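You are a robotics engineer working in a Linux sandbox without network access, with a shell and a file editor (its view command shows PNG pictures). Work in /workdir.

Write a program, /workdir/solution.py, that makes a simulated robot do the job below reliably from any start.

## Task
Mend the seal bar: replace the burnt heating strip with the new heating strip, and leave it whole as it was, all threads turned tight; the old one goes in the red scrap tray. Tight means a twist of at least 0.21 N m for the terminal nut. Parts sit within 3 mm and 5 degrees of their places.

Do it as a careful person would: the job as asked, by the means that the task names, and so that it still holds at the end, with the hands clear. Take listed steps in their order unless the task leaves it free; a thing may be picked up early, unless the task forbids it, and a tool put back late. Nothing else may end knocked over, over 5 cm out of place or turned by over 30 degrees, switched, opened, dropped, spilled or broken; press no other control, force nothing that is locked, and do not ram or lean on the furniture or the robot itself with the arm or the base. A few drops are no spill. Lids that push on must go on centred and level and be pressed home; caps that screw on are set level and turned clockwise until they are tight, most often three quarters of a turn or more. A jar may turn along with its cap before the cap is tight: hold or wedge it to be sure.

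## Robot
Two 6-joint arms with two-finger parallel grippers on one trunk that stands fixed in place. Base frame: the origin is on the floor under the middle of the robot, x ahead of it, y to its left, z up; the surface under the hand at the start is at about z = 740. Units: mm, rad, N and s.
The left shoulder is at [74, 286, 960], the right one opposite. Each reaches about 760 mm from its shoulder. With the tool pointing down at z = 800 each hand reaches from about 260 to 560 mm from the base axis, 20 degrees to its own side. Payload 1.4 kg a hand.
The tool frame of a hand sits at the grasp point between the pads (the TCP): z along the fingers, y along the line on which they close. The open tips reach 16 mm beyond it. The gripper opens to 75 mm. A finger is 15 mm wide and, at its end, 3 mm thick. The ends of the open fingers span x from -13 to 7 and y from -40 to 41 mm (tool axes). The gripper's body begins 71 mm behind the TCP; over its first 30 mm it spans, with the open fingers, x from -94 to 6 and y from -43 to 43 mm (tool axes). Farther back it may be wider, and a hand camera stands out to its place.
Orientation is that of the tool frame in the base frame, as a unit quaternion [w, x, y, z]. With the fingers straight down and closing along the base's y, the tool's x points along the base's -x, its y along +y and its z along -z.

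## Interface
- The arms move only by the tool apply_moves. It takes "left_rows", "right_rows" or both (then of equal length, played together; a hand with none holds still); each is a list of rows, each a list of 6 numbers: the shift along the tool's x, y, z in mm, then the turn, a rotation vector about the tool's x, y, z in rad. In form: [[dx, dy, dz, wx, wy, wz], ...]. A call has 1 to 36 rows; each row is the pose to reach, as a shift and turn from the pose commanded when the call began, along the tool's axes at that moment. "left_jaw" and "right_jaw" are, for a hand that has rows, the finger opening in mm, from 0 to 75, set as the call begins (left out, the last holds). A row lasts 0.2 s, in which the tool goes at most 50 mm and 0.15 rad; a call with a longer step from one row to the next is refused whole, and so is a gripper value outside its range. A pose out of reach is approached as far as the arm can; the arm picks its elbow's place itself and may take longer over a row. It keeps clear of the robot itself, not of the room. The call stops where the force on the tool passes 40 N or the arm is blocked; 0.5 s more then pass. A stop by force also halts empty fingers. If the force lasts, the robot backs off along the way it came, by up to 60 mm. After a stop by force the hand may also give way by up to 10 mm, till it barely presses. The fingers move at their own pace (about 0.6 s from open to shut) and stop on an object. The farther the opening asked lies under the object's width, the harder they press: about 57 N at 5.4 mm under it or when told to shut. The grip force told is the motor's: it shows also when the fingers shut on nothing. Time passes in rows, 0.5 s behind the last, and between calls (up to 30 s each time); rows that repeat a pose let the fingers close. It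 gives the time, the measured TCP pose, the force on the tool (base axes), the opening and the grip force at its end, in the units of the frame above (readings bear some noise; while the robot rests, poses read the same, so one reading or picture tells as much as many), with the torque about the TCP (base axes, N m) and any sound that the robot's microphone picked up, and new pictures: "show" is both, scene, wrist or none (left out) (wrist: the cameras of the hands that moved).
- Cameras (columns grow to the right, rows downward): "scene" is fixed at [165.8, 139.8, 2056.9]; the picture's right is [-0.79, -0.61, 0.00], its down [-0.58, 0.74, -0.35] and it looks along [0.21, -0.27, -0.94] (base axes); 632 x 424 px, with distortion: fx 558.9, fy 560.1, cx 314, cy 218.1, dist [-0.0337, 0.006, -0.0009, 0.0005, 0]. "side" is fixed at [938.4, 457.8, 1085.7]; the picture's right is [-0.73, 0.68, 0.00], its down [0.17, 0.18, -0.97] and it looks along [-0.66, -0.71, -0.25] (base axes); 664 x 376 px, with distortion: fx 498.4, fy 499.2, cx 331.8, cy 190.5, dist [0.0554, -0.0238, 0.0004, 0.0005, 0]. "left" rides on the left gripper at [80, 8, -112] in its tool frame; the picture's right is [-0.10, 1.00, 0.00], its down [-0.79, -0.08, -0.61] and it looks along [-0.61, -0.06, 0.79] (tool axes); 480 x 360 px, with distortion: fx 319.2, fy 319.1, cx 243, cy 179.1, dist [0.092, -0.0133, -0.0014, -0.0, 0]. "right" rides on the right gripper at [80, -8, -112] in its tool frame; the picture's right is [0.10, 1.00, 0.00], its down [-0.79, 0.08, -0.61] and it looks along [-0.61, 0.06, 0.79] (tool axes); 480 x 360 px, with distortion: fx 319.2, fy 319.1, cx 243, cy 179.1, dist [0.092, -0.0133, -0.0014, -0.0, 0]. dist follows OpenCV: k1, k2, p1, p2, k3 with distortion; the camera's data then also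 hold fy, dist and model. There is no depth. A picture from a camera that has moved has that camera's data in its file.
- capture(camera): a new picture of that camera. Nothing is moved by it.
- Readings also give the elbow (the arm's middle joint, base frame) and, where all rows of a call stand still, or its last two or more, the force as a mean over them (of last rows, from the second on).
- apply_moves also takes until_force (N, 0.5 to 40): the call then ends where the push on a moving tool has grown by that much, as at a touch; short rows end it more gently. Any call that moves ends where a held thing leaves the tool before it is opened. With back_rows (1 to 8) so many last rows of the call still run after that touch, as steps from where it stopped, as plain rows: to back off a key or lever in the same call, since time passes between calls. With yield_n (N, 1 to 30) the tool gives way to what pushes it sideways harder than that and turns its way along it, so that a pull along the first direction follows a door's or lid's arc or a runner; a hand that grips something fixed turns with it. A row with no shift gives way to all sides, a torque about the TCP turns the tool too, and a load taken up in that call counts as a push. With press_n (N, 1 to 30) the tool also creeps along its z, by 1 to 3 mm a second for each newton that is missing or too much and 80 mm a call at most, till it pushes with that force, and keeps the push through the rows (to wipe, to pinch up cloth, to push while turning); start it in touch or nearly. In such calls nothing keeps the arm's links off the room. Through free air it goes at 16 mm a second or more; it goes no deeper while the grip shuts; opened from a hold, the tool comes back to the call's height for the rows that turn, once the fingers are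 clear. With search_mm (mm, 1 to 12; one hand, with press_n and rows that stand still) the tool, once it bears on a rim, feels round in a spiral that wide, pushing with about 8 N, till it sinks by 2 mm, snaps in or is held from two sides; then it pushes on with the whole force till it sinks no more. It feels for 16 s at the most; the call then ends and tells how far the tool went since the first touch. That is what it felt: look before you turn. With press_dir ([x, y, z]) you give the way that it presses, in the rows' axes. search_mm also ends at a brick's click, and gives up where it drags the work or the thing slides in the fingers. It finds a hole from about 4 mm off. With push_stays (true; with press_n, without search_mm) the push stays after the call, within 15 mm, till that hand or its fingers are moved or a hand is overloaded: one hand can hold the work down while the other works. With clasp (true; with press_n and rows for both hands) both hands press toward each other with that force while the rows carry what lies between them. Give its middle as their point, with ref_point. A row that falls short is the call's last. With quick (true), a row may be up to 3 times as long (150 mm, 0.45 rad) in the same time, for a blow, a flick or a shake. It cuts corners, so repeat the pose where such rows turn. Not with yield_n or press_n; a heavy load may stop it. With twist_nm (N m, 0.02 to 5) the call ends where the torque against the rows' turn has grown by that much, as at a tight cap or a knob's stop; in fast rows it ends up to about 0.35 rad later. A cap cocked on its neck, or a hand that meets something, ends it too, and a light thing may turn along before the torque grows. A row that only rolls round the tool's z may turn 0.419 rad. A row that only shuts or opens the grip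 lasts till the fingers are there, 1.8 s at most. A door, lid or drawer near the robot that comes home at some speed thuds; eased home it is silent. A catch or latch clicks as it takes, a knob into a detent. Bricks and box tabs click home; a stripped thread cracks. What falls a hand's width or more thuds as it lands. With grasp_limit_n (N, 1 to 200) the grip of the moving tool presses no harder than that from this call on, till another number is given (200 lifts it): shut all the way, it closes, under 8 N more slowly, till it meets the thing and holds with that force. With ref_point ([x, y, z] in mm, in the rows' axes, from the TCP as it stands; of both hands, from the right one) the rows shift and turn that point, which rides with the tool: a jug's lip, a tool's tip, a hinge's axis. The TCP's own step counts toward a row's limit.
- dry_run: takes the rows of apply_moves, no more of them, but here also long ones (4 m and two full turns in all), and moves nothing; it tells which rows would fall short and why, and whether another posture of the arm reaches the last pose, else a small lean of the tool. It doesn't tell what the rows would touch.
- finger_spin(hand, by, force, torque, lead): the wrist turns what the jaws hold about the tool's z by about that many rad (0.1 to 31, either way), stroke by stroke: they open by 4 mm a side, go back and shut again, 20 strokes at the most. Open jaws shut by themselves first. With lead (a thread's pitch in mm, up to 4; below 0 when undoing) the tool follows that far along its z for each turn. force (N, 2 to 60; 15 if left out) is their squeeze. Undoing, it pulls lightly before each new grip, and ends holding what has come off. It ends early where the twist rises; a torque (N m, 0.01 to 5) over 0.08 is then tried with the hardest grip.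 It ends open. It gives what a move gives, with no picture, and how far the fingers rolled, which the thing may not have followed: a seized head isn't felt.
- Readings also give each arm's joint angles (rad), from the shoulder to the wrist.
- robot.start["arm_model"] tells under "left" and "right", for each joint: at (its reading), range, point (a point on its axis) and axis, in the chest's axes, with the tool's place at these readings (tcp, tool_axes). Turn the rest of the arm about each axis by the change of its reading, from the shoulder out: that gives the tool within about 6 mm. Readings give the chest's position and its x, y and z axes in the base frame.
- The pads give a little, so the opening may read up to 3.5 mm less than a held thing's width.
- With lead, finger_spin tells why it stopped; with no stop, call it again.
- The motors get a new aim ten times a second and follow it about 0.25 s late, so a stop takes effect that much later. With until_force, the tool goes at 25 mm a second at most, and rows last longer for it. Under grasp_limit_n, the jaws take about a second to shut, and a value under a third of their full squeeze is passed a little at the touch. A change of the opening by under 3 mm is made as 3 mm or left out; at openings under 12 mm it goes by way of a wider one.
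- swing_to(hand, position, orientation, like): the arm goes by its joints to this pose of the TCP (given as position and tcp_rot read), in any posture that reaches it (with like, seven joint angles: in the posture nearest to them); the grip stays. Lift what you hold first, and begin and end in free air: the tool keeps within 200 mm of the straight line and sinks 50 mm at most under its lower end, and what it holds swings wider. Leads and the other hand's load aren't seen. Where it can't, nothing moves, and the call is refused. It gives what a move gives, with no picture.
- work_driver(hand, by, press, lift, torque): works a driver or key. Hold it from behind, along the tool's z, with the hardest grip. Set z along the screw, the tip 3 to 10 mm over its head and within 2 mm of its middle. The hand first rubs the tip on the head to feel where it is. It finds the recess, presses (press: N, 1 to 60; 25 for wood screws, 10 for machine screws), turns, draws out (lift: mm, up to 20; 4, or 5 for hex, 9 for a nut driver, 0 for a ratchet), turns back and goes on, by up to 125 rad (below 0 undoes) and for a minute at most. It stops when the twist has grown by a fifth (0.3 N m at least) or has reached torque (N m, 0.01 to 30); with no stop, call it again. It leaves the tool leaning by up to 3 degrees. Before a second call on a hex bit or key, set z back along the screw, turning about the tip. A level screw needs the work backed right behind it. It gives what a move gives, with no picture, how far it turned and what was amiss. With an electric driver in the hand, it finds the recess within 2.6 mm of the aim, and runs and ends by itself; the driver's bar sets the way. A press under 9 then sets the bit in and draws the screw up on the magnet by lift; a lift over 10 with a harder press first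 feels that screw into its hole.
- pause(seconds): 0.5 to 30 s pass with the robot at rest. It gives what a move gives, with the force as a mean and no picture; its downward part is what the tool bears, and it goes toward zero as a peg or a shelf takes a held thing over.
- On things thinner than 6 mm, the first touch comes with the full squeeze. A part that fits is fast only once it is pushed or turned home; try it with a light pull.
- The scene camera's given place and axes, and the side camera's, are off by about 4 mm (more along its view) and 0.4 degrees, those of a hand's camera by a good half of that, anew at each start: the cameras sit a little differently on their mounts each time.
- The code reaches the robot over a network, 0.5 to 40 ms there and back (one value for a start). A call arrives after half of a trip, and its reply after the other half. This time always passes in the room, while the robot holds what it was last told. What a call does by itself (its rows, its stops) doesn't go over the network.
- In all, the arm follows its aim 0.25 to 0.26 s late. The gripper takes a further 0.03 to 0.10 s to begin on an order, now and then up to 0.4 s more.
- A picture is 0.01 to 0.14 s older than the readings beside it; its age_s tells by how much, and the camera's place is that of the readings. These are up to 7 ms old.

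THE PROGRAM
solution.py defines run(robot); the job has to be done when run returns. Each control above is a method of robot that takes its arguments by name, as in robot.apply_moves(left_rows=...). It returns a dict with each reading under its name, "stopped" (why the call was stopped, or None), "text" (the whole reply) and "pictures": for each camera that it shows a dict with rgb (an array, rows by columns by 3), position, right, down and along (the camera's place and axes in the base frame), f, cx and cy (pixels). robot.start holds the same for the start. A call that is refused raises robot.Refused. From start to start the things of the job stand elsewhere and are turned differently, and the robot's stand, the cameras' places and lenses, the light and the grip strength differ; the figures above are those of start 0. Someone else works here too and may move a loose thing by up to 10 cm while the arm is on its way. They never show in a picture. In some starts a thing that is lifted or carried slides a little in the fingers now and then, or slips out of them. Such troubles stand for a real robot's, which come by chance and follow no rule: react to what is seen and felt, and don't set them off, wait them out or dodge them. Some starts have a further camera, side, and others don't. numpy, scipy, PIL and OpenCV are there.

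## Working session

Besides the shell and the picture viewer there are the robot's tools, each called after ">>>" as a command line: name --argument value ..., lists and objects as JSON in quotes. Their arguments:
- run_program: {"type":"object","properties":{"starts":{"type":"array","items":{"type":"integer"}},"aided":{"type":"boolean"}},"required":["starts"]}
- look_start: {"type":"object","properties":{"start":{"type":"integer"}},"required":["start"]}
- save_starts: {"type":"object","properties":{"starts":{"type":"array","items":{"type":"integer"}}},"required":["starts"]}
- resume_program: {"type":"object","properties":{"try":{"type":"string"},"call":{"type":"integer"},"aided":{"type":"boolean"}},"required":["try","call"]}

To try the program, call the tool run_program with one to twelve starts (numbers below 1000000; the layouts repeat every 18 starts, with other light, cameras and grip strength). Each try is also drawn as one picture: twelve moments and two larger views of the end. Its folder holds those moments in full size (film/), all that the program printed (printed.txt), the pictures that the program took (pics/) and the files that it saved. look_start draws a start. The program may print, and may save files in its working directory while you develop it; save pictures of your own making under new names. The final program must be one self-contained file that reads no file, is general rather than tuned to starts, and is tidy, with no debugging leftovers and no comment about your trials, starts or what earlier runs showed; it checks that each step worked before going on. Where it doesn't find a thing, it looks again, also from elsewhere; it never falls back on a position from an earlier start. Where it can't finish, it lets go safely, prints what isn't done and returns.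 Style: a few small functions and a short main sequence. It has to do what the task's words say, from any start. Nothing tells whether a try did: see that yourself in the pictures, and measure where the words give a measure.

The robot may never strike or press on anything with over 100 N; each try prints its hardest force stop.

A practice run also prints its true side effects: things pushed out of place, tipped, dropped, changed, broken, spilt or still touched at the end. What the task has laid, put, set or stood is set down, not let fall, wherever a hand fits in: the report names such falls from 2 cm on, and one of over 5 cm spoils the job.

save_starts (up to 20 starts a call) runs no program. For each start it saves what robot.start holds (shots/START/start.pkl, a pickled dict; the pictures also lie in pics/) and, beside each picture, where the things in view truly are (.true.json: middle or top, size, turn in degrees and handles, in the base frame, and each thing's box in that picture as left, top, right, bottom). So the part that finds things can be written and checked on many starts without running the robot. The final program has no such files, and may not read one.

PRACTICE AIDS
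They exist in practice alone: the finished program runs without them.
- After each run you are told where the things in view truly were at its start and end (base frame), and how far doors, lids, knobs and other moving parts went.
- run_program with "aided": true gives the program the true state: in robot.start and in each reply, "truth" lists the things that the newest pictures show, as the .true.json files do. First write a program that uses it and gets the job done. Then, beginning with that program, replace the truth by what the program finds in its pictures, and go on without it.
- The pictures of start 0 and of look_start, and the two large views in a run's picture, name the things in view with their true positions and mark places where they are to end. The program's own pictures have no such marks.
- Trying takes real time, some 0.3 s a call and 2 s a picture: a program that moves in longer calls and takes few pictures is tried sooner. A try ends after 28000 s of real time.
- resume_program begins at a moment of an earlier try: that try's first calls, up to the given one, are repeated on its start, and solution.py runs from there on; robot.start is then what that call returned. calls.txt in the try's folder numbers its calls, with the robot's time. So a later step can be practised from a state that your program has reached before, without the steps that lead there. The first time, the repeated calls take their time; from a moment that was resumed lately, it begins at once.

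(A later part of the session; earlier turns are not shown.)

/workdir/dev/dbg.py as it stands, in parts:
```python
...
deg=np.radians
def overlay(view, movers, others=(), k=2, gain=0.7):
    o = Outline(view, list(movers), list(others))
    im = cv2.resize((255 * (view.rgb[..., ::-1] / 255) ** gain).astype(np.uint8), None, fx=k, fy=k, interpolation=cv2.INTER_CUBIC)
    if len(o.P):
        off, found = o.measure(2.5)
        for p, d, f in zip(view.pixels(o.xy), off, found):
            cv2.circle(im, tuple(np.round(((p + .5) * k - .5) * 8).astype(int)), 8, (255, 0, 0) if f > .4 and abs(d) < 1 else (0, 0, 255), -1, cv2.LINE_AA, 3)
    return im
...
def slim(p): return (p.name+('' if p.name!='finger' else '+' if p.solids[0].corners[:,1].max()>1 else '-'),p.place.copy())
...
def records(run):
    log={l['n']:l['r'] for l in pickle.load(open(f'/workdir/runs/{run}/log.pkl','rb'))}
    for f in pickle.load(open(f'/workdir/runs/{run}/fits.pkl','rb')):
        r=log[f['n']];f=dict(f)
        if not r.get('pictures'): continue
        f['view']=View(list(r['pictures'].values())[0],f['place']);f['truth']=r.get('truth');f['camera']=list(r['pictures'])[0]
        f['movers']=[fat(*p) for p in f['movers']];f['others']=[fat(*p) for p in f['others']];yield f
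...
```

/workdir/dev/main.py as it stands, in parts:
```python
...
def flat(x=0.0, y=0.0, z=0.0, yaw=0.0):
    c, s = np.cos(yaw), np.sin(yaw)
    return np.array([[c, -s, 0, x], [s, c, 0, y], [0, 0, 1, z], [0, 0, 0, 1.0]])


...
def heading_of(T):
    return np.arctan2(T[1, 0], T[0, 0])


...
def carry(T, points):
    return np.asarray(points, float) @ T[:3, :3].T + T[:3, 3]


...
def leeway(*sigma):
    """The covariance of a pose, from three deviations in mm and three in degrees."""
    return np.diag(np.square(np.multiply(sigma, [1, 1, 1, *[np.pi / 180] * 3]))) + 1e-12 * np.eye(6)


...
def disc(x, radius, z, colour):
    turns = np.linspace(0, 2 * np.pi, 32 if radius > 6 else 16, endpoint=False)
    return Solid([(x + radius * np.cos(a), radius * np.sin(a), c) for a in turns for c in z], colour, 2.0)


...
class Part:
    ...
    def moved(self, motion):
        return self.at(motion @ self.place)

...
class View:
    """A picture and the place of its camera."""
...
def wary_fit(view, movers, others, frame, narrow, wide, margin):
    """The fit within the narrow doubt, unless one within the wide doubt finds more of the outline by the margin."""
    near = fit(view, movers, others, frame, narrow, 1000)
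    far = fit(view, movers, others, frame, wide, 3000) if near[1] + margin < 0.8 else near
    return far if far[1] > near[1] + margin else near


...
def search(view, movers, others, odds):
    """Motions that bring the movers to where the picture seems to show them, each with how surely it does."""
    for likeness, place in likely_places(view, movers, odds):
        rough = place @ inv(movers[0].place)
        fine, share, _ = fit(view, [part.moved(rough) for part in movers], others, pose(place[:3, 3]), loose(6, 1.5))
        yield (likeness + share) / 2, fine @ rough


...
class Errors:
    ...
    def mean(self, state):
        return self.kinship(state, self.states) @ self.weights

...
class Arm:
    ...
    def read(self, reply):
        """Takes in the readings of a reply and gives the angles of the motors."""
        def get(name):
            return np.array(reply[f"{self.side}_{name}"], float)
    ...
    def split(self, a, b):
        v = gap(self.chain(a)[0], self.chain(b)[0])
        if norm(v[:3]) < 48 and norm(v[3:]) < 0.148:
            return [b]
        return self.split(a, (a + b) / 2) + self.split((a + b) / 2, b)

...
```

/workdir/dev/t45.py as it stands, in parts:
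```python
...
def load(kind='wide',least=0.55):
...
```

View /workdir/view/m.jpg

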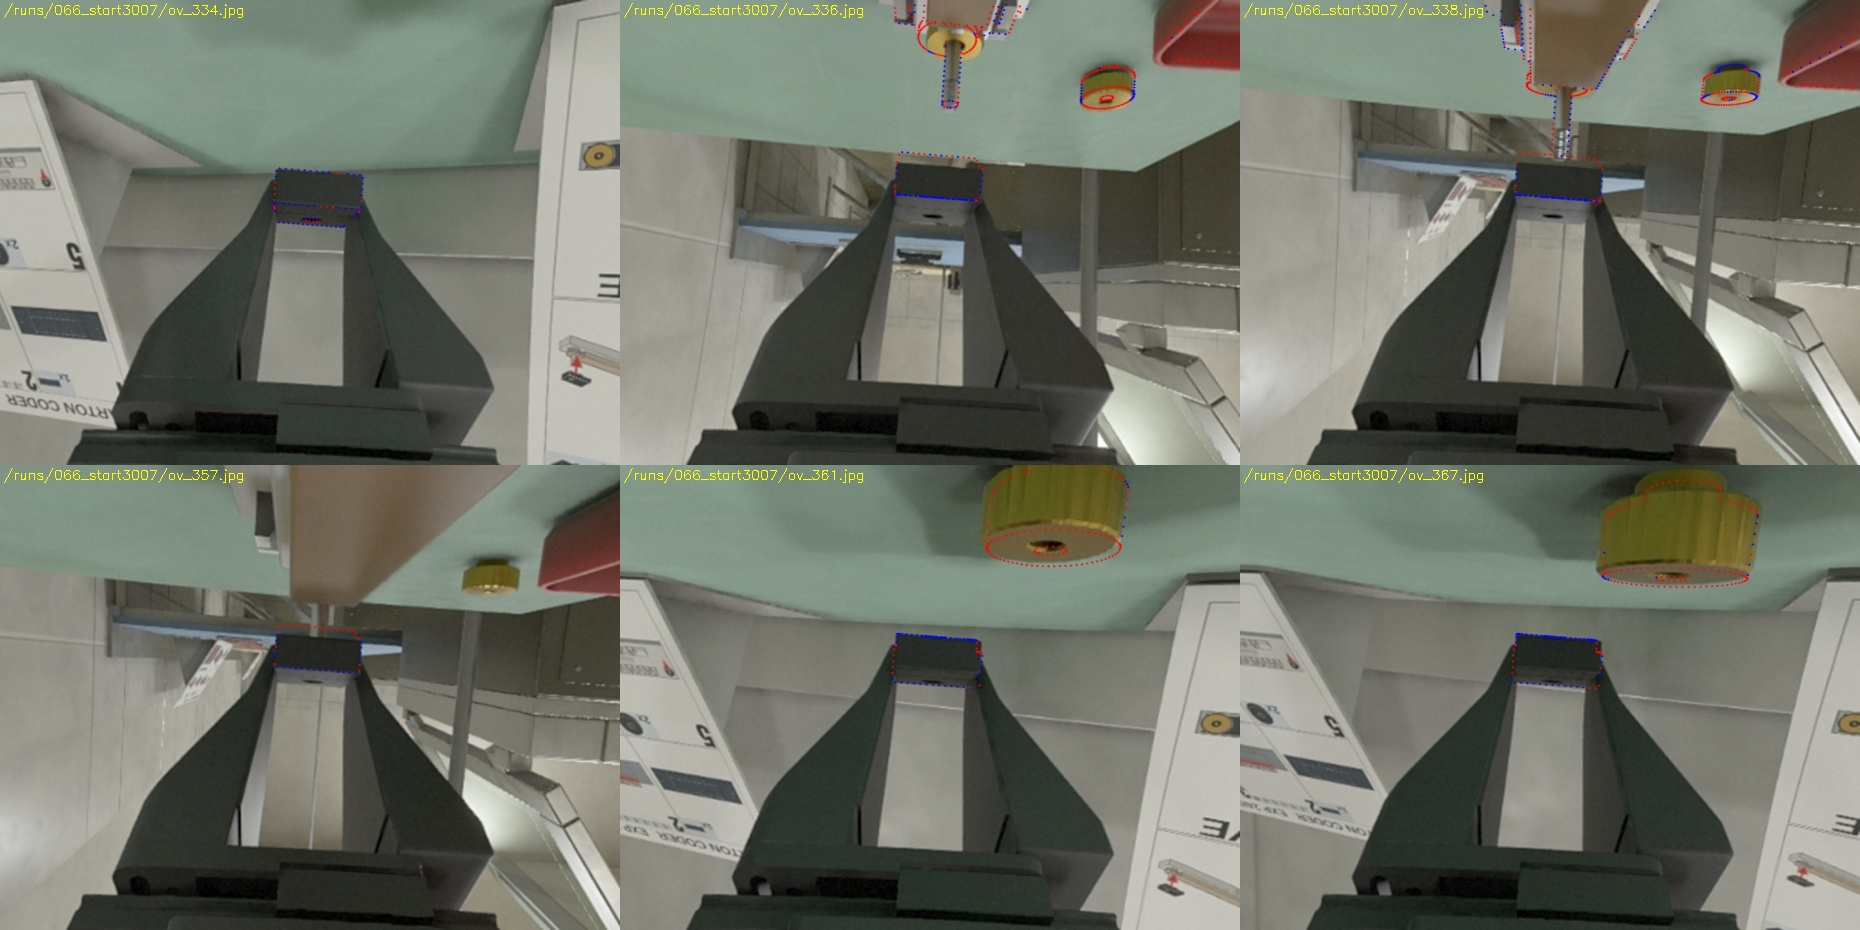

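```bash
cd /workdir/dev && cat > t91.py <<'E'
"large load corrections versus truth"
import sys,re,glob,pickle,numpy as np,os
for d in sorted(glob.glob('/workdir/runs/0[3-9]*')):
    if not os.path.exists(d+'/log.pkl') or int(d[14:17])<int(sys.argv[1]): continue
    rows=[];step=''
    for l in open(d+'/dbg.txt'):
        if l.startswith('STEP'): step=l.split('n=')[0][5:]
        m=re.search(r'^\s+(look|held) (\d+).*\| load ([\d./]+)\(([^|]*)\|([^)]*)\)(?: at \[([^]]*)\])?',l)
        if m and ('clamp' in step or 'nut' in step):
            v=np.array((m[4]+' '+m[5]).split(),float)
            if abs(v[4])>3 or np.linalg.norm(v[:3])>3: rows.append((step,m[1],int(m[2]),m[3],v,m[6]))
    if not rows: continue
    log={l['n']:l['r'] for l in pickle.load(open(d+'/log.pkl','rb'))}
    for step,w,n,sh,v,at in rows:
        ts=[t for t in log.get(n,{}).get('truth',[]) if t['name']==('end clamp' if 'clamp' in step else 'terminal nut')]
        if not ts: continue
        t=max(ts,key=lambda t:t['centre'][2])
        print(d[14:],step.split()[0],w,n,sh[:14],'x %.1f z %.1f pitch %.1f'%(v[0],v[2],v[4]),'tilt',t['tilt'],'dz %.1f'%(float(at.split()[2])-(t['centre'][2]-740-t['size'][2]/2)) if at else '')
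E
python t91.py 45 | cut -c1-120
```

```text
052_start420 9 look 295 0.57/0.74 x -2.7 z -2.5 pitch -7.8 tilt 1 dz 4.7
052_start420 9 look 297 0.56/0.72 x 1.7 z 3.2 pitch 7.4 tilt 7 dz -1.3
052_start420 10 look 314 0.48/0.71 x -2.3 z 4.0 pitch -1.1 tilt 0 
052_start422 4 look 166 0.47/0.71 x -1.3 z 4.6 pitch -3.5 tilt 0 dz -4.1
052_start422 10 look 324 0.49/0.75 x -1.3 z 4.8 pitch -1.7 tilt 0 
052_start424 2 look 132 0.55/0.71 x -3.0 z 3.3 pitch -4.1 tilt 0 
052_start424 4 look 167 0.54/0.70 x -2.2 z 3.8 pitch -1.5 tilt 0 dz -3.6
052_start424 10 look 308 0.49/0.80 x -1.8 z 4.6 pitch -1.3 tilt 0 
052_start424 11 look 336 0.57/0.74 x -2.6 z 3.1 pitch -3.7 tilt 1 
052_start424 13 look 408 0.51/0.73 x -3.6 z 5.1 pitch -3.8 tilt 0 
052_start425 3 look 147 0.57/0.72 x -2.5 z -2.2 pitch -7.6 tilt 0 dz 4.7
052_start425 3 look 150 0.57/0.84 x 2.0 z 2.5 pitch 7.7 tilt 0 
052_start425 9 look 295 0.54/0.72 x -1.3 z -0.9 pitch -6.2 tilt 0 dz 4.3
052_start425 10 look 314 0.62/0.87 x -1.3 z 3.8 pitch -2.0 tilt 1 
052_start426 11 look 323 0.54/0.84 x -1.3 z 3.1 pitch 1.5 tilt 0 
052_start426 13 look 392 0.60/0.81 x -2.0 z 2.7 pitch 1.3 tilt 0 dz -2.6
052_start428 13 look 389 0.40/0.60 x -3.0 z 3.9 pitch -2.0 tilt 1 
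052_start437 3 look 146 0.39/0.72 x -0.8 z 6.0 pitch -1.2 tilt 1 dz -3.0
053_start419 11 look 333 0.60/0.76 x -2.8 z 2.6 pitch -3.2 tilt 0 
053_start419 13 look 404 0.51/0.72 x -2.2 z 3.1 pitch 2.5 tilt 0 
053_start506 11 look 354 0.43/0.75 x -2.6 z 4.5 pitch 1.3 tilt 1 
053_start507 11 held 323 0.59/0.77 x 0.4 z 2.0 pitch 3.4 tilt 0 
053_start509 3 look 154 0.51/0.71 x -1.5 z 4.0 pitch -1.7 tilt 0 dz -3.6
053_start509 4 look 176 0.52/0.81 x -0.4 z 5.2 pitch -3.5 tilt 2 
053_start509 10 look 346 0.56/0.78 x -1.4 z 4.5 pitch -2.7 tilt 1 
053_start509 11 look 375 0.43/0.59 x -3.0 z 3.8 pitch -3.4 tilt 1 dz -4.5
053_start509 13 look 489 0.51/0.78 x -1.0 z 3.3 pitch 1.6 tilt 0 
053_start509 13 look 491 0.64/0.83 x 1.2 z 3.3 pitch -3.6 tilt 5 dz -2.4
053_start510 3 look 182 0.13/0.72 x -3.2 z -6.1 pitch 6.3 tilt 1 dz 23.3
053_start514 2 look 144 0.55/0.71 x -2.1 z 2.4 pitch -3.9 tilt 0 dz -3.8
053_start514 3 look 160 0.48/0.65 x -2.7 z 4.6 pitch -2.0 tilt 0 dz -4.2
053_start514 9 look 285 0.56/0.85 x -2.5 z 4.7 pitch -2.0 tilt 0 
053_start514 11 look 344 0.44/0.60 x -1.6 z 3.4 pitch 4.0 tilt 1 dz -2.6
053_start514 11 held 350 0.64/0.79 x 0.8 z -1.0 pitch 4.2 tilt 0 
053_start514 11 look 351 0.61/0.79 x 0.8 z -0.9 pitch 4.3 tilt 0 dz -2.7
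053_start514 13 look 411 0.52/0.71 x -2.7 z 3.3 pitch -3.8 tilt 0 dz -2.6
053_start516 3 look 153 0.64/0.88 x -2.2 z 4.0 pitch -0.6 tilt 0 dz -2.2
053_start516 11 look 332 0.49/0.80 x -2.4 z 4.2 pitch 1.4 tilt 0 dz -2.6
053_start516 13 look 408 0.59/0.85 x -1.2 z 3.2 pitch 1.5 tilt 0 
053_start519 4 look 173 0.51/0.70 x -2.5 z 3.6 pitch -1.6 tilt 0 dz -3.5
053_start519 13 look 405 0.42/0.63 x -1.3 z 1.7 pitch 4.3 tilt 1 dz -3.2
053_start519 13 look 407 0.43/0.64 x -1.4 z 1.9 pitch 4.3 tilt 4 dz -2.2
053_start527 3 look 157 0.59/0.81 x -1.5 z 4.1 pitch -1.3 tilt 0 
053_start527 11 look 360 0.52/0.70 x -2.6 z 3.6 pitch -3.9 tilt 0 
053_start527 13 look 434 0.54/0.70 x -2.3 z 3.6 pitch -4.6 tilt 1 
054_start510 3 look 185 0.54/0.83 x 1.0 z 1.3 pitch -3.1 tilt 0 
054_start510 10 look 332 0.52/0.72 x -0.8 z 4.9 pitch -2.0 tilt 2 dz -1.9
054_start541 9 look 330 0.46/0.66/0.14 x -4.7 z -2.0 pitch -8.0 tilt 1 dz 3.1
054_start541 9 look 341 0.55/0.82 x 2.3 z 2.3 pitch 4.0 tilt 4 
054_start541 9 look 357 0.44/0.64/0.20 x -2.9 z -1.6 pitch -6.9 tilt 1 dz 2.5
054_start541 9 look 359 0.48/0.64 x 2.2 z 1.6 pitch 7.2 tilt 7 dz -0.9
054_start541 9 look 368 0.49/0.80 x 2.3 z 1.5 pitch 7.5 tilt 7 
054_start541 13 look 512 0.40/0.61 x -1.2 z 4.1 pitch 2.6 tilt 0 
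054_start543 11 held 323 0.51/0.72 x -0.5 z 1.1 pitch 3.8 tilt 1 
054_start543 11 look 324 0.53/0.72 x -0.4 z 1.0 pitch 3.7 tilt 1 dz -0.1
054_start547 4 look 167 0.52/0.80 x -0.8 z 4.9 pitch -2.0 tilt 1 
054_start547 13 look 389 0.58/0.73 x -1.8 z 1.8 pitch -3.6 tilt 1 
054_start551 1 look 138 0.31/0.55 x -0.9 z 1.7 pitch 4.1 tilt 37 
054_start551 1 look 141 0.24/0.57 x -0.7 z 1.4 pitch 4.5 tilt 0 
054_start551 9 look 368 0.45/0.71 x -3.2 z -0.6 pitch -6.2 tilt 1 dz 2.7
054_start551 13 look 486 0.43/0.66 x -1.9 z 3.1 pitch 2.3 tilt 0 
054_start552 13 look 399 0.51/0.85 x -1.5 z 4.3 pitch 1.8 tilt 0 
054_start556 4 look 165 0.51/0.71 x -1.2 z 3.6 pitch -1.7 tilt 1 dz -4.1
056_start559 3 look 155 0.42/0.70/0.15 x -4.0 z -0.9 pitch -8.2 tilt 0 dz 4.8
056_start559 3 look 158 0.45/0.81 x 2.8 z 1.3 pitch 8.6 tilt 0 
056_start560 4 look 170 0.56/0.74 x -1.1 z 3.2 pitch -0.8 tilt 0 dz -2.8
056_start564 1 look 105 0.62/0.62 x 3.6 z 0.6 pitch 0.1 tilt 0 
056_start564 4 look 200 0.50/0.65 x -1.4 z 3.4 pitch -1.0 tilt 0 dz -3.5
061_start1819 3 look 175 0.53/0.85 x 0.9 z 2.0 pitch -3.3 tilt 0 
061_start568 3 look 157 0.54/0.71 x 3.3 z -1.9 pitch -1.9 tilt 2 dz 1.8
061_start581 4 look 171 0.46/0.56/0.39 x -2.2 z 3.9 pitch -3.0 tilt 0 dz -3.9
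061_start581 10 look 357 0.43/0.61 x -1.3 z 2.9 pitch -2.1 tilt 1 dz -3.6
061_start581 13 look 461 0.48/0.69 x -2.6 z 4.0 pitch 3.7 tilt 0 
061_start581 13 look 470 0.64/0.79 x 1.2 z -1.7 pitch 4.0 tilt 1 dz -1.5
061_start582 10 look 409 0.52/0.71 x -1.3 z 3.0 pitch -0.8 tilt 0 dz -2.6
061_start582 13 look 578 0.44/0.59 x -2.2 z 3.2 pitch -1.4 tilt 0 
061_start588 4 look 172 0.58/0.78 x -1.0 z 3.5 pitch -1.0 tilt 0 
061_start588 10 look 351 0.51/0.68 x -1.8 z 4.3 pitch -0.0 tilt 0 
061_start588 11 look 379 0.49/0.83 x -1.0 z 3.8 pitch 1.7 tilt 0 
061_start588 13 look 452 0.49/0.79 x -3.0 z 4.7 pitch 2.6 tilt 0 
061_start589 4 look 167 0.51/0.69 x -1.1 z 3.8 pitch -1.2 tilt 0 dz -3.1
062_start560 4 look 170 0.57/0.74 x -1.1 z 3.2 pitch -1.4 tilt 0 dz -3.1
062_start564 4 look 198 0.52/0.70 x -1.7 z 3.2 pitch -0.6 tilt 0 dz -2.7
062_start568 1 look 72 0.44/0.61 x -0.5 z 0.5 pitch 3.9 tilt 0 dz -2.3
062_start568 2 look 142 0.52/0.68 x -2.3 z 2.1 pitch -3.6 tilt 1 
062_start574 2 look 128 0.11/0.76 x 1.4 z 13.4 pitch 0.2 tilt 0 dz -0.1
065_start2405 3 look 156 0.56/0.73/0.24 x -2.6 z -2.5 pitch -7.9 tilt 0 dz 4.3
065_start2405 3 look 159 0.59/0.90 x 3.7 z 2.9 pitch 4.9 tilt 0 
066_start3000 11 look 332 0.61/0.84 x -1.7 z 2.9 pitch 1.1 tilt 1 
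066_start3000 13 look 409 0.52/0.80 x -1.7 z 2.6 pitch 2.1 tilt 2 dz -1.4
066_start3001 4 look 380 0.52/0.69 x -1.2 z 3.6 pitch -0.8 tilt 0 dz -3.1
066_start3001 13 look 719 0.38/0.62 x 0.8 z 1.9 pitch 3.7 tilt 2 dz -2.8
066_start3002 3 look 160 0.72 x 5.3 z 0.9 pitch -0.4 tilt 0 
066_start3003 13 held 407 0.53/0.85 x -0.4 z 1.9 pitch 6.1 tilt 0 
066_start3003 13 look 408 0.55/0.87 x -0.4 z 1.9 pitch 6.0 tilt 0 dz -1.9
066_start3005 4 look 173 0.57/0.82 x -1.8 z 4.0 pitch -1.2 tilt 1 
066_start3005 11 look 357 0.42/0.73 x -1.7 z 3.5 pitch 2.3 tilt 1 
066_start3006 3 look 148 0.53/0.90 x 0.9 z 2.9 pitch -4.5 tilt 0 
066_start3006 13 look 386 0.62/0.77 x -2.3 z 2.1 pitch -2.5 tilt 0 
066_start3007 3 look 155 0.57/0.78 x -2.8 z -0.8 pitch -6.1 tilt 0 dz 2.7
066_start3007 9 look 336 0.51/0.75/0.27 x 4.6 z 6.9 pitch 12.0 tilt 2 dz -5.4
066_start3007 9 look 361 0.36/0.84/0.10 x -2.4 z -6.1 pitch 3.7 tilt 10 
066_start3007 9 look 414 0.50/0.74 x 0.2 z 0.4 pitch -3.3 tilt 4 dz 0.2
066_start3007 9 held 424 0.46/0.70 x 0.4 z 0.7 pitch -3.1 tilt 0 
066_start3011 4 look 193 0.63/0.85 x -3.5 z 3.7 pitch -0.9 tilt 1 
066_start3011 10 look 339 0.52/0.77 x -2.0 z 3.7 pitch -1.9 tilt 0 dz -4.1
066_start3015 13 look 463 0.55/0.70 x -2.3 z 2.5 pitch -2.8 tilt 0 
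066_start3015 13 look 467 0.58/0.74 x 0.7 z -1.1 pitch 5.1 tilt 2 dz -1.7
066_start3016 3 look 153 0.51/0.67 x -0.6 z 3.1 pitch -0.1 tilt 1 dz -3.8
066_start3016 11 look 452 0.52/0.68 x -2.4 z 3.2 pitch -1.8 tilt 1 
066_start3016 11 look 454 0.51/0.68 x 0.7 z -1.6 pitch 5.6 tilt 2 dz -1.6
066_start3016 11 look 456 0.61/0.77 x 1.0 z -2.0 pitch 5.9 tilt 3 dz -1.9
066_start3016 13 look 522 0.54/0.69 x -2.2 z 2.5 pitch -2.6 tilt 0 
```

```bash
cd /workdir/dev && cat > t92.py <<'E'
"collect load sightings with the truth -> loads.pkl"
from dbg import *
import glob,os
CEN={'end clamp':(7,0,7),'terminal nut':(0,0,8),'cover':(0,0,8),'new strip':(0,0,2),'burnt strip':(0,0,2)}
TN={'cover':'non-stick cover','new strip':'new heating strip','burnt strip':'burnt heating strip'}
out=[]
for d in sorted(sum((glob.glob('/workdir/runs/%s_*'%a) for a in sys.argv[1:]),[])):
    run=d[14:]
    if not os.path.exists(d+'/fits.pkl'): continue
    ns={};ep=0
    for l in open(d+'/dbg.txt'):
        m=re.search(r'^\s+(look|held) (\d+)',l)
        if m and '| load' in l: ns[int(m[2])]=ep
        elif m: ep+=1
    bar=None;done=set();hold={}
    for f in records(run):
        for t in f['truth'] or []:
            if t['name']=='seal bar': bar=flat(*t['centre'][:2],740,deg(t['yaw']))
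        n=f['n'];P=f['movers'][0]
        if n not in ns or n in done or len(f['movers'])>1 or P.name not in CEN or bar is None: continue
        if abs(f['args'][1][1,1]-0.16)>1e-6: continue
        done.add(n);T=f['args'][0]@flat(z=-12);hold.setdefault(ns[n],inv(T)@P.place)
        ts=[t for t in f['truth'] or [] if t['name']==TN.get(P.name,P.name)]
        if not ts: continue
        eb=[o for o in f['others'] if o.name=='seal bar'][0].place
        M=min((eb@flat(yaw=a)@inv(bar) for a in (0,np.pi)),key=lambda M:abs(heading_of(M)))
        c=carry(P.place,CEN[P.name]);t=min(ts,key=lambda t:norm(t['centre']-c))
        pic=dict(f['view'].pic)
        out.append(dict(run=run,n=n,ep=ns[n],name=P.name,pic=pic,cam=f['view'].place,T=T,gripped=hold[ns[n]],others=[slim(o) for o in f['others']],true=carry(M,t['centre']),tilt=t['tilt']))
pickle.dump(out,open('/workdir/view/loads.pkl','wb'));print(len(out))
E
time python t92.py 053 054 066 && cat > t93.py <<'E'
from dbg import *
CEN={'end clamp':(7,0,7),'terminal nut':(0,0,8),'cover':(0,0,8),'new strip':(0,0,2),'burnt strip':(0,0,2)}
L=pickle.load(open('/workdir/view/loads.pkl','rb'))
def level(T): return flat(yaw=np.arctan2(-T[0,1],T[1,1]))[:3,:3]
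if __name__=='__main__':
    E={}
    for r in L: E.setdefault((r['run'],r['ep'],r['name']),[]).append((r['n'],(r['true']-carry(r['T']@r['gripped'],CEN[r['name']]))@level(r['T']),r['tilt'],np.degrees(np.arccos(-r['T'][2,2]))))
    for k,v in E.items():
        if k[2] in('end clamp','terminal nut') and max(norm(e[1][[0,2]]) for e in v)>3.5: print(*k,'lean %.0f'%v[0][3],' '.join('%d(%.0f,%.0f t%d)'%(e[0],e[1][0],e[1][2],e[2]) for e in v))
    for nm in CEN:
        e=np.array([e[1] for k,v in E.items() if k[2]==nm for e in v]);print(nm,len(e),np.median(e,0),np.percentile(abs(e-np.median(e,0)),68,axis=0))
E
python t93.py
```

```text
Traceback (most recent call last):
  File "/workdir/dev/t92.py", line 12, in <module>
    m=re.search(r'^\s+(look|held) (\d+)',l)
      ^^
NameError: name 're' is not defined. Did you forget to import 're'?

real	0m0.429s
user	0m0.511s
sys	0m0.072s
python3.13: can't open file '/workdir/dev/t93.py': [Errno 2] No such file or directory
```

```bash
cd /workdir/dev && sed -i 's/^import glob,os/import glob,os,re/' t92.py && time python t92.py 053 054 066; cat > t93.py <<'E'
from dbg import *
CEN={'end clamp':(7,0,7),'terminal nut':(0,0,8),'cover':(0,0,8),'new strip':(0,0,2),'burnt strip':(0,0,2)}
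L=pickle.load(open('/workdir/view/loads.pkl','rb'))
def level(T): return flat(yaw=np.arctan2(-T[0,1],T[1,1]))[:3,:3]
if __name__=='__main__':
    E={}
    for r in L: E.setdefault((r['run'],r['ep'],r['name']),[]).append((r['n'],(r['true']-carry(r['T']@r['gripped'],CEN[r['name']]))@level(r['T']),r['tilt'],np.degrees(np.arccos(-r['T'][2,2]))))
    for k,v in E.items():
        if k[2] in('end clamp','terminal nut') and max(norm(e[1][[0,2]]) for e in v)>3.5: print(*k,'lean %.0f'%v[0][3],' '.join('%d(%.0f,%.0f t%d)'%(e[0],e[1][0],e[1][2],e[2]) for e in v))
    for nm in CEN:
        e=np.array([e[1] for k,v in E.items() if k[2]==nm for e in v]);print(nm,len(e),np.median(e,0),np.percentile(abs(e-np.median(e,0)),68,axis=0))
E
python t93.py | cut -c1-170 | tail -50
```

```text
1429
053_start504 50 terminal nut lean 30 324(-4,-1 t0) 326(-3,1 t1) 328(-3,-0 t1) 332(-2,0 t0) 333(-2,1 t0)
053_start509 17 terminal nut lean 12 135(-1,2 t0) 138(-2,3 t1)
053_start509 77 terminal nut lean 12 489(-1,-0 t0) 491(0,-4 t5) 493(0,-4 t2) 497(-0,-3 t0) 498(-1,-4 t0)
053_start510 19 end clamp lean 45 182(-1,-17 t1) 185(1,-15 t7) 191(-1,-14 t7) 197(-0,-14 t6) 203(0,-15 t2) 209(-1,-16 t6) 215(-1,-16 t6) 221(0,-14 t5) 227(-0,-14 t7)
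053_start516 8 terminal nut lean 11 66(-2,1 t0) 69(-3,2 t0)
053_start516 17 terminal nut lean 11 134(-1,3 t0) 137(-2,4 t0)
053_start519 44 end clamp lean 0 298(-0,-0 t0) 300(-3,3 t1) 302(-2,3 t1) 313(-1,2 t1)
054_start541 17 terminal nut lean 1 137(-1,3 t0) 140(-2,3 t1)
054_start541 23 end clamp lean 22 172(-2,0 t0) 175(-4,-2 t1)
054_start541 63 end clamp lean 22 406(-7,0 t2) 408(-4,3 t0) 410(-4,3 t0) 420(-3,3 t1)
054_start543 22 end clamp lean 0 164(-2,0 t0) 167(-5,-1 t1)
054_start547 22 end clamp lean 0 164(-1,-0 t0) 167(-1,-5 t1)
054_start549 59 terminal nut lean 1 401(4,-2 t0) 403(0,2 t1) 405(0,2 t1) 410(-0,2 t0) 411(-1,2 t0)
054_start551 24 terminal nut lean 1 138(-1,-1 t37) 141(3,-2 t3)
066_start3001 20 terminal nut lean 48 154(-4,-1 t90) 157(-0,1 t74)
066_start3001 24 terminal nut lean 32 174(-4,-1 t90) 177(-3,-0 t89)
066_start3001 28 terminal nut lean 48 195(-3,-2 t90) 198(-3,-0 t74)
066_start3001 32 terminal nut lean 48 215(-4,-1 t89) 218(-3,0 t74)
066_start3001 43 terminal nut lean 47 266(-6,-4 t90) 269(-6,-1 t74)
066_start3001 47 terminal nut lean 47 287(-7,-4 t89) 290(-6,-1 t74)
066_start3001 55 terminal nut lean 48 324(-7,-3 t37) 327(-6,-1 t21)
066_start3001 59 terminal nut lean 45 346(-4,-4 t1) 349(-3,-1 t0)
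066_start3001 62 end clamp lean 30 363(-0,-0 t0) 366(-2,-3 t1)
066_start3001 109 end clamp lean 30 591(0,0 t0) 593(-3,3 t1) 595(-3,2 t0) 600(-3,2 t1)
066_start3001 115 terminal nut lean 29 633(-0,0 t1) 635(-2,1 t0) 637(-3,1 t1) 643(-3,2 t0) 644(-3,1 t0)
066_start3002 20 end clamp lean 38 157(1,-1 t0) 160(0,-5 t3)
066_start3005 17 terminal nut lean 0 136(-2,3 t0) 139(-5,2 t1)
066_start3005 54 end clamp lean 1 332(-2,-1 t0) 334(-2,2 t1) 336(-2,3 t1) 343(-2,2 t1)
066_start3005 65 terminal nut lean 1 428(2,-1 t1) 430(-0,3 t1) 432(-1,3 t2) 439(1,3 t0) 440(1,3 t0)
066_start3006 19 end clamp lean 29 145(0,-1 t0) 148(-0,-4 t5)
066_start3007 20 end clamp lean 44 155(-0,0 t0) 158(-4,-4 t4)
066_start3007 55 end clamp lean 45 334(1,-1 t1) 336(-2,-3 t2) 338(1,-1 t13) 357(0,2 t10) 361(2,-1 t10) 367(3,-1 t14) 373(3,-1 t13) 379(3,-2 t14) 385(3,-1 t13) 391(3,-1 t1
066_start3007 60 end clamp lean 39 412(0,-1 t0) 414(-3,-1 t4) 416(-3,-1 t1) 424(-3,-1 t0)
066_start3015 8 terminal nut lean 11 67(-1,0 t1) 70(-1,4 t1)
end clamp 459 [-0.9  0.1 -0.1] [1.1 1.  1. ]
terminal nut 516 [-0.3 -0.   0.3] [1.1 0.7 1.2]
cover 242 [-1.3 -0.4 -0. ] [1.1 1.  1.4]
new strip 141 [ 0.2 -0.4 -0. ] [0.8 0.8 1.1]
burnt strip 71 [-0.4 -0.1  0.1] [1.1 0.7 1.1]
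real	0m14.273s
user	0m11.725s
sys	0m1.159s
```

```bash
cd /workdir/dev && cat > t94.py <<'E'
from t93 import *
import multiprocessing as mp,dbg
def sight(r,gripped,var):
    view=View(r['pic'],r['cam']);T=r['T'];others=[fat(*o) for o in r['others']];load=fat(r['name'],T@gripped);tail=r['name'] not in('end clamp','terminal nut')
    pads=T@flat(z=12)
    firm, slid = leeway(1, 0.4, 0.5, 0.4, 0.4, 0.4), leeway(2.5, 0.4, 3, 0.5, 0.5 if tail else 5, 0.5)
    if var: slid=firm+block_diag(9*np.outer(T[2,:3],T[2,:3]),np.zeros((3,3)))
    def tried(slide):
        motion, share, _ = wary_fit(view, [load.moved(slide)], others, slide @ pads, firm, slid, 0.15)
        return motion @ slide, share
    if var<2:
        motion, share = tried(np.eye(4))
        if share < CLEAR or gap(motion @ pads, pads)[2] > 3:
            lower = max((tried(flat(z=-drop)) for drop in (7, 14)), key=lambda found: found[1])
            motion, share = lower if lower[1] > min(share + 0.15, 0.6) else (motion, share)
    else:
        def tried(drop):
            m,share,_=fit(view,[load.moved(flat(z=-drop))],others,up(pads,-drop),firm,1000);m=m@flat(z=-drop)
            return share-0.1*(drop>0)-0.015*norm(gap(m@pads,up(pads,-drop))[:3])**2,share,m
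        worth,share,motion=tried(0)
        if worth<0.6: worth,share,motion=max([(worth,share,motion),*map(tried,(3,6,9,12,15,18))],key=lambda f:f[0])
    hold=gripped
    if share > SEEN:
        hold = inv(T) @ motion @ load.place
        if norm(gap(motion @ pads, pads)[:3]) > 3: gripped = hold
    dbg.FITS.clear();last.clear()
    return hold,gripped,share
def episode(rs):
    out=[]
    for var in range(3):
        g=rs[0]['gripped'];o=[]
        for r in rs:
            h,g,s=sight(r,g,var);e=(carry(r['T']@h,CEN[r['name']])-r['true'])@level(r['T'])
            o.append((*e,np.degrees(gap(h,r['gripped'])[4]),s))
        out.append(o)
    return np.transpose(out,(1,0,2))
if __name__=='__main__':
    E={}
    for r in L: E.setdefault((r['run'],r['ep'],r['name']),[]).append(r)
    cv2.setNumThreads(1)
    with mp.Pool(2) as p: res=np.concatenate(p.map(episode,list(E.values())))
    keys=[(r['run'],r['n'],r['name']) for v in E.values() for r in v];pickle.dump((keys,res),open('/workdir/view/t94.pkl','wb'))
    for nm in CEN:
        m=np.array([k[2]==nm for k in keys])
        for var in range(3):
            e=res[m,var];d=norm(e[:,[0,2]]-np.median(e[:,[0,2]],0),axis=1)
            print(nm,var,'median',np.median(e[:,:4],0),'rms',np.sqrt((e[:,:4]**2).mean(0)),'>3:',(d>3).sum(),'>5:',(d>5).sum(),'pitch>3',(abs(e[:,3])>3).sum(),'unseen',(e[:,4]<SEEN).sum())
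E
time OMP_NUM_THREADS=1 OPENBLAS_NUM_THREADS=1 python t94.py
```

```text
end clamp 0 median [ 1.1  0.  -0.2  0.1] rms [1.7 1.2 1.4 2.6] >3: 38 >5: 9 pitch>3 30 unseen 1
end clamp 1 median [ 1.   0.  -0.2  0.1] rms [1.5 1.2 1.1 0.2] >3: 24 >5: 1 pitch>3 0 unseen 7
end clamp 2 median [ 1.1  0.  -0.3  0.1] rms [1.5 1.2 1.3 0.2] >3: 29 >5: 1 pitch>3 0 unseen 6
terminal nut 0 median [ 1.   0.1 -1.1  0.1] rms [1.7 0.9 1.8 1.5] >3: 50 >5: 5 pitch>3 39 unseen 0
terminal nut 1 median [ 0.7  0.1 -0.6  0.1] rms [1.7 0.9 1.5 0.2] >3: 58 >5: 6 pitch>3 0 unseen 1
terminal nut 2 median [ 0.8  0.1 -0.6  0.1] rms [1.7 0.9 1.6 0.2] >3: 50 >5: 10 pitch>3 0 unseen 0
cover 0 median [ 1.1 -0.  -0.3  0. ] rms [1.6 1.  2.1 0.1] >3: 26 >5: 12 pitch>3 0 unseen 0
cover 1 median [ 1.1 -0.  -0.3  0. ] rms [1.5 1.1 2.1 0.1] >3: 26 >5: 12 pitch>3 0 unseen 0
cover 2 median [ 1.1 -0.  -0.3  0. ] rms [1.5 1.  2.1 0.1] >3: 26 >5: 12 pitch>3 0 unseen 0
new strip 0 median [ 0.2  0.2 -0.3 -0. ] rms [1.  0.9 4.3 0.1] >3: 16 >5: 11 pitch>3 0 unseen 0
new strip 1 median [ 0.2  0.2 -0.2 -0. ] rms [0.9 0.9 4.1 0.1] >3: 13 >5: 12 pitch>3 0 unseen 0
new strip 2 median [ 0.2  0.2 -0.2 -0. ] rms [0.9 0.9 4.6 0.1] >3: 14 >5: 12 pitch>3 0 unseen 0
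burnt strip 0 median [ 0.4  0.1 -0.5 -0.1] rms [1.3 0.7 1.2 0.1] >3: 2 >5: 0 pitch>3 0 unseen 0
burnt strip 1 median [ 0.4  0.1 -0.5 -0.1] rms [1.3 0.7 1.2 0.1] >3: 2 >5: 0 pitch>3 0 unseen 0
burnt strip 2 median [ 0.4  0.1 -0.5 -0.1] rms [1.3 0.7 1.2 0.1] >3: 2 >5: 0 pitch>3 0 unseen 0
real	7m22.267s
user	13m20.910s
sys	0m24.802s
```

```bash
cd /workdir/dev && python - <<'E'
import pickle,numpy as np
np.set_printoptions(precision=1,suppress=True,linewidth=200)
keys,res=pickle.load(open('/workdir/view/t94.pkl','rb'))
for k,r in zip(keys,res):
    d=np.linalg.norm(r[:,[0,2]]-(.8,-.4),axis=1)
    if (d[1]>4.2 and (k[2] in('end clamp','terminal nut') or d[1]>8)) or r[1,4]<.33: print(*k,' | '.join('%.0f %.0f p%.0f s%.2f'%tuple(x[[0,2,3,4]]) for x in r))
E
```

```text
053_start505 191 cover 3 8 p0 s0.63 | 3 8 p0 s0.63 | 3 8 p0 s0.63
053_start505 227 new strip 1 8 p0 s0.66 | 1 8 p0 s0.66 | 1 8 p0 s0.66
053_start507 219 new strip 1 9 p0 s0.71 | 1 9 p0 s0.71 | 1 9 p0 s0.71
053_start507 221 new strip 1 9 p0 s0.70 | 1 9 p0 s0.70 | 1 9 p0 s0.70
053_start507 223 new strip 1 8 p0 s0.75 | 1 8 p0 s0.75 | 1 8 p0 s0.75
053_start509 240 new strip -0 43 p0 s0.67 | 1 41 p0 s0.68 | -0 48 p0 s0.55
053_start510 191 end clamp 0 0 p11 s0.69 | 2 -1 p-0 s0.30 | 3 -2 p-0 s0.28
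053_start510 197 end clamp 0 0 p11 s0.71 | 1 -2 p-0 s0.25 | 3 -2 p-0 s0.27
053_start510 203 end clamp 0 -0 p8 s0.55 | 0 -1 p-0 s0.33 | 1 -3 p-0 s0.34
053_start510 209 end clamp 0 1 p10 s0.64 | 1 -0 p-0 s0.29 | 3 -1 p-0 s0.31
053_start510 215 end clamp 1 2 p10 s0.63 | 2 -0 p-0 s0.29 | 4 -1 p-0 s0.22
053_start510 221 end clamp -0 0 p10 s0.74 | 1 -2 p-0 s0.28 | 2 -2 p-0 s0.28
053_start510 227 end clamp 2 -2 p-1 s0.23 | 1 -2 p-0 s0.29 | 3 -2 p-0 s0.25
054_start510 281 cover 3 8 p0 s0.74 | 3 8 p0 s0.74 | 3 8 p0 s0.74
054_start541 406 end clamp 7 -0 p0 s0.75 | 7 -0 p0 s0.75 | 7 -0 p0 s0.75
054_start541 410 end clamp 4 -3 p-0 s0.82 | 4 -3 p-0 s0.82 | 4 -3 p-0 s0.82
054_start541 512 terminal nut 2 -5 p3 s0.61 | 3 -5 p0 s0.61 | 4 -6 p0 s0.61
054_start541 514 terminal nut 2 -5 p3 s0.64 | 2 -5 p0 s0.49 | 4 -6 p0 s0.60
054_start541 516 terminal nut 3 -5 p3 s0.67 | 3 -5 p0 s0.53 | 5 -6 p0 s0.59
054_start541 520 terminal nut 3 -4 p3 s0.74 | 3 -4 p0 s0.76 | 4 -6 p0 s0.75
054_start541 521 terminal nut 3 -4 p3 s0.74 | 3 -4 p0 s0.78 | 4 -6 p0 s0.74
054_start549 401 terminal nut -3 2 p-0 s0.58 | -3 2 p-0 s0.58 | -3 2 p-0 s0.58
054_start551 138 terminal nut 2 -0 p4 s0.55 | 1 1 p0 s0.31 | 2 -2 p0 s0.45
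066_start3001 266 terminal nut 6 4 p0 s0.63 | 6 4 p0 s0.63 | 6 4 p0 s0.63
066_start3001 269 terminal nut 5 1 p0 s0.68 | 5 1 p0 s0.68 | 5 1 p0 s0.68
066_start3001 287 terminal nut 7 4 p0 s0.66 | 7 4 p0 s0.66 | 7 4 p0 s0.66
066_start3001 290 terminal nut 5 1 p0 s0.68 | 5 1 p0 s0.68 | 5 1 p0 s0.68
066_start3001 324 terminal nut 7 3 p-0 s0.63 | 7 3 p-0 s0.63 | 7 3 p-0 s0.63
066_start3001 327 terminal nut 6 1 p-0 s0.76 | 6 1 p-0 s0.76 | 6 1 p-0 s0.76
066_start3001 346 terminal nut 5 4 p0 s0.51 | 5 4 p0 s0.51 | 5 4 p0 s0.51
066_start3001 719 terminal nut 2 -3 p4 s0.62 | 3 -4 p0 s0.52 | 3 -4 p0 s0.52
066_start3001 721 terminal nut 1 -2 p0 s0.52 | 3 -4 p0 s0.57 | 3 -4 p0 s0.57
066_start3001 725 terminal nut 0 -2 p-0 s0.73 | 2 -4 p0 s0.62 | 2 -4 p0 s0.63
066_start3001 726 terminal nut 0 -2 p-0 s0.72 | 2 -5 p0 s0.65 | 2 -5 p0 s0.65
066_start3002 160 end clamp -4 1 p-0 s0.72 | -4 1 p-0 s0.72 | -0 -1 p-1 s0.79
066_start3005 357 terminal nut 3 -1 p2 s0.73 | 5 -2 p0 s0.69 | 2 -1 p0 s0.61
066_start3005 365 terminal nut 3 -1 p2 s0.60 | 5 -2 p0 s0.56 | 2 -1 p0 s0.58
066_start3005 366 terminal nut 2 -2 p2 s0.64 | 4 -3 p0 s0.58 | 2 -2 p0 s0.61
066_start3006 242 cover 2 8 p0 s0.78 | 2 8 p0 s0.78 | 2 8 p0 s0.78
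066_start3006 244 cover 1 8 p0 s0.72 | 1 8 p0 s0.72 | 1 8 p0 s0.72
066_start3007 192 cover 2 8 p0 s0.64 | 2 8 p0 s0.64 | 2 8 p0 s0.64
066_start3007 367 end clamp -5 0 p16 s0.83 | -3 2 p0 s0.52 | -3 2 p0 s0.52
066_start3011 257 new strip 1 9 p0 s0.57 | 1 9 p0 s0.57 | 1 9 p0 s0.57
066_start3011 259 new strip 2 8 p0 s0.53 | 2 8 p0 s0.53 | 2 8 p0 s0.53
```

```bash
cd /workdir/dev && cat > t95.py <<'E'
from t93 import *
ims=[]
for a in sys.argv[1:]:
    run,n=a.split(':');r=[r for r in L if r['run']==run and r['n']==int(n)][0]
    view=View(r['pic'],r['cam']);others=[fat(*o) for o in r['others']];load=fat(r['name'],r['T']@r['gripped'])
    im=overlay(view,[load],others,k=5);ims.append(im[5*100:5*200,5*190:5*310])
cv2.imwrite('/workdir/view/m.jpg',np.concatenate([np.concatenate(ims[k:k+3],1) for k in (0,3)]))
E
python t95.py 054_start541:512 066_start3001:719 066_start3005:357 066_start3016:452 066_start3006:386 066_start3000:332
```

```text
(no output)
```

View /workdir/view/m.jpg

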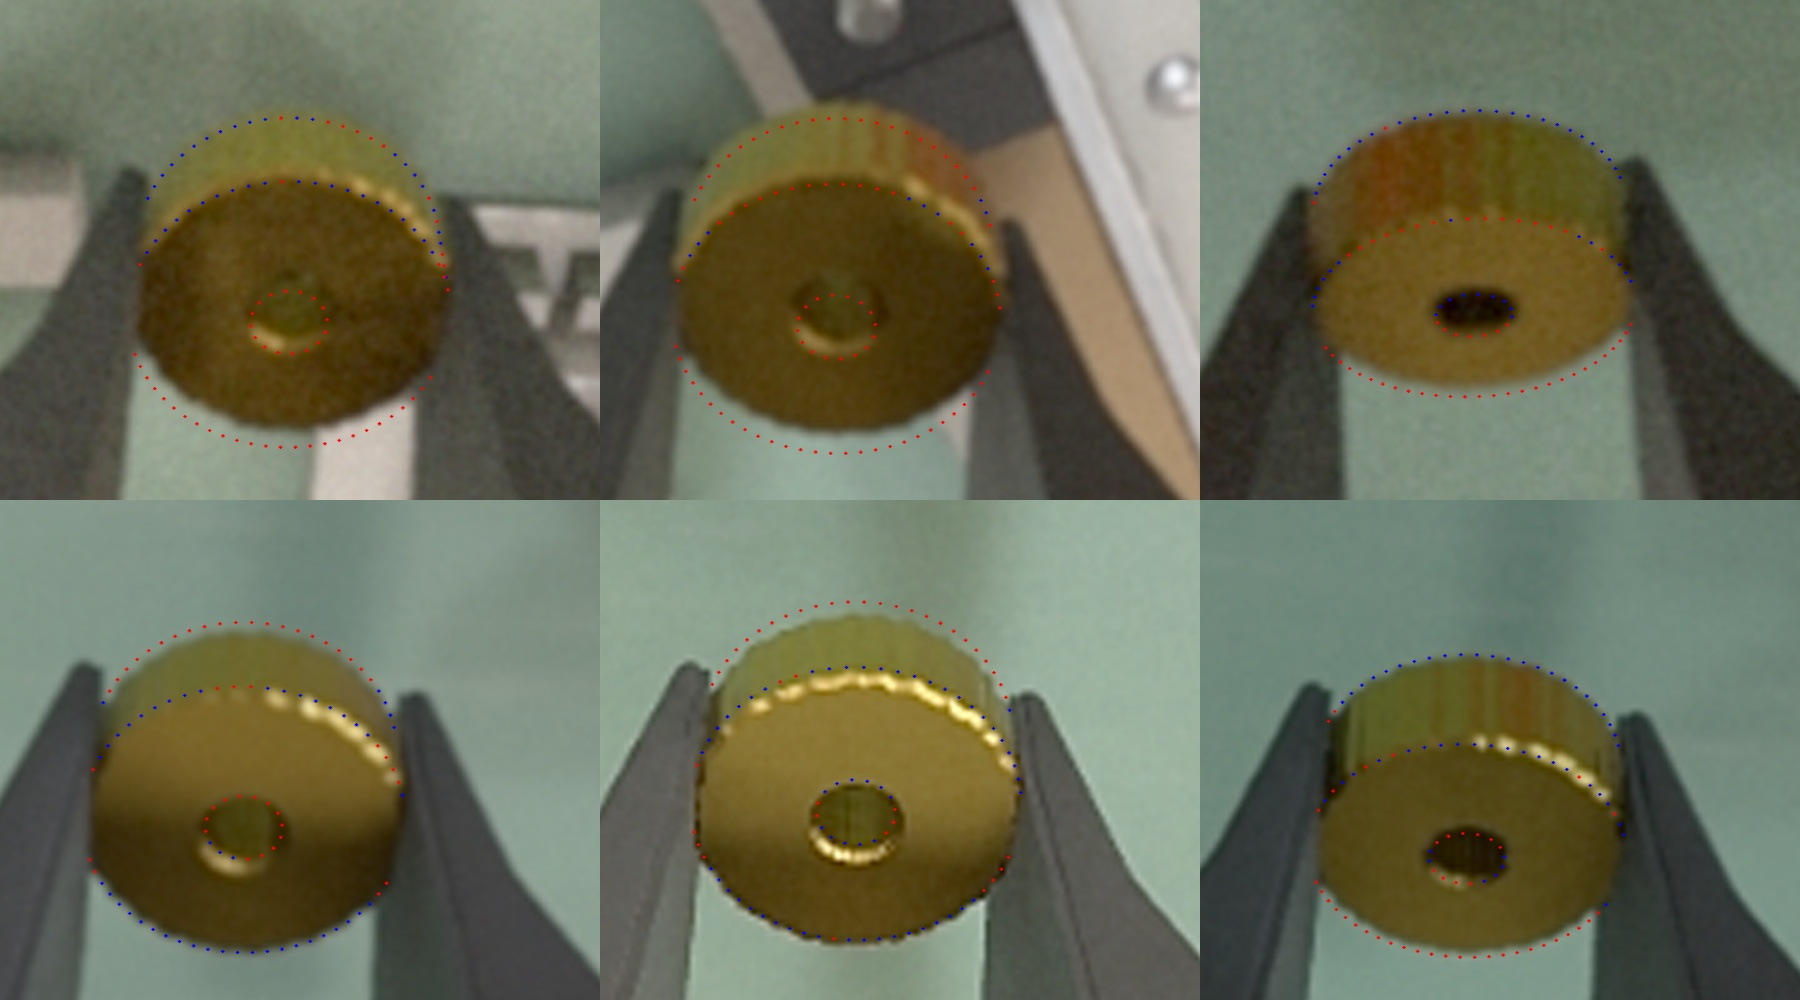

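```bash
cd /workdir/dev && python - <<'E'
s=open('t94.py').read()
s=s.replace("    view=View(r['pic'],r['cam'])","    main.NUT,main.CLAMP=MODELS[var]\n    view=View(r['pic'],r['cam'])")
s=s.replace("if var: slid","slid").replace("if var<2:","if 1:")
s=s.replace("def sight(","""MODELS=[(NUT,CLAMP)]+[([disc(0, 14.04-r, (5+z, 16-z), BRASS), disc(0, 7, (0, 5+z), BRASS), disc(0, 3.6, (-0.02, 16.02-z), (55, 52, 20))],
  [box((-13+r, 13), (-13+r, 13-r), (z, 14-z), BLACK, 2), box((13, 26-r), (-13+r, 13-r), (3.5, 14-z), BLACK, 2), disc(0, 3.7, (z-0.02, 14.02-z), (8, 8, 8))]) for r,z in ((0,.5),(.2,.3))]
def sight(""")
s=s.replace("for r in L: E","for r in [r for r in L if r['name'] in ('end clamp','terminal nut') and r['run'][:3]!='053']: E").replace("for nm in CEN:","for nm in list(CEN)[:2]:")
s=s.replace("'unseen',","'share %.2f'%e[:,4].mean(),'unseen',")
open('t96.py','w').write(s)
E
time OMP_NUM_THREADS=1 OPENBLAS_NUM_THREADS=1 python t96.py
```

```text
end clamp 0 median [ 0.9 -0.  -0.1  0.1] rms [1.5 1.3 1.1 0.2] >3: 20 >5: 1 pitch>3 0 share 0.71 unseen 0
end clamp 1 median [ 0.7 -0.   0.2 -0.1] rms [1.4 1.3 1.1 0.2] >3: 19 >5: 1 pitch>3 0 share 0.74 unseen 0
end clamp 2 median [ 0.5 -0.   0.3 -0.1] rms [1.3 1.3 1.  0.2] >3: 18 >5: 1 pitch>3 0 share 0.74 unseen 0
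terminal nut 0 median [ 0.8  0.  -0.6  0.1] rms [1.8 0.8 1.6 0.2] >3: 45 >5: 5 pitch>3 0 share 0.66 unseen 1
terminal nut 1 median [ 0.5  0.  -0.2 -0. ] rms [1.5 0.8 1.3 0.2] >3: 28 >5: 9 pitch>3 0 share 0.66 unseen 2
terminal nut 2 median [ 0.5  0.  -0.2  0. ] rms [1.5 0.8 1.2 0.1] >3: 21 >5: 5 pitch>3 0 share 0.66 unseen 0
real	2m52.133s
user	5m2.058s
sys	0m26.345s
```

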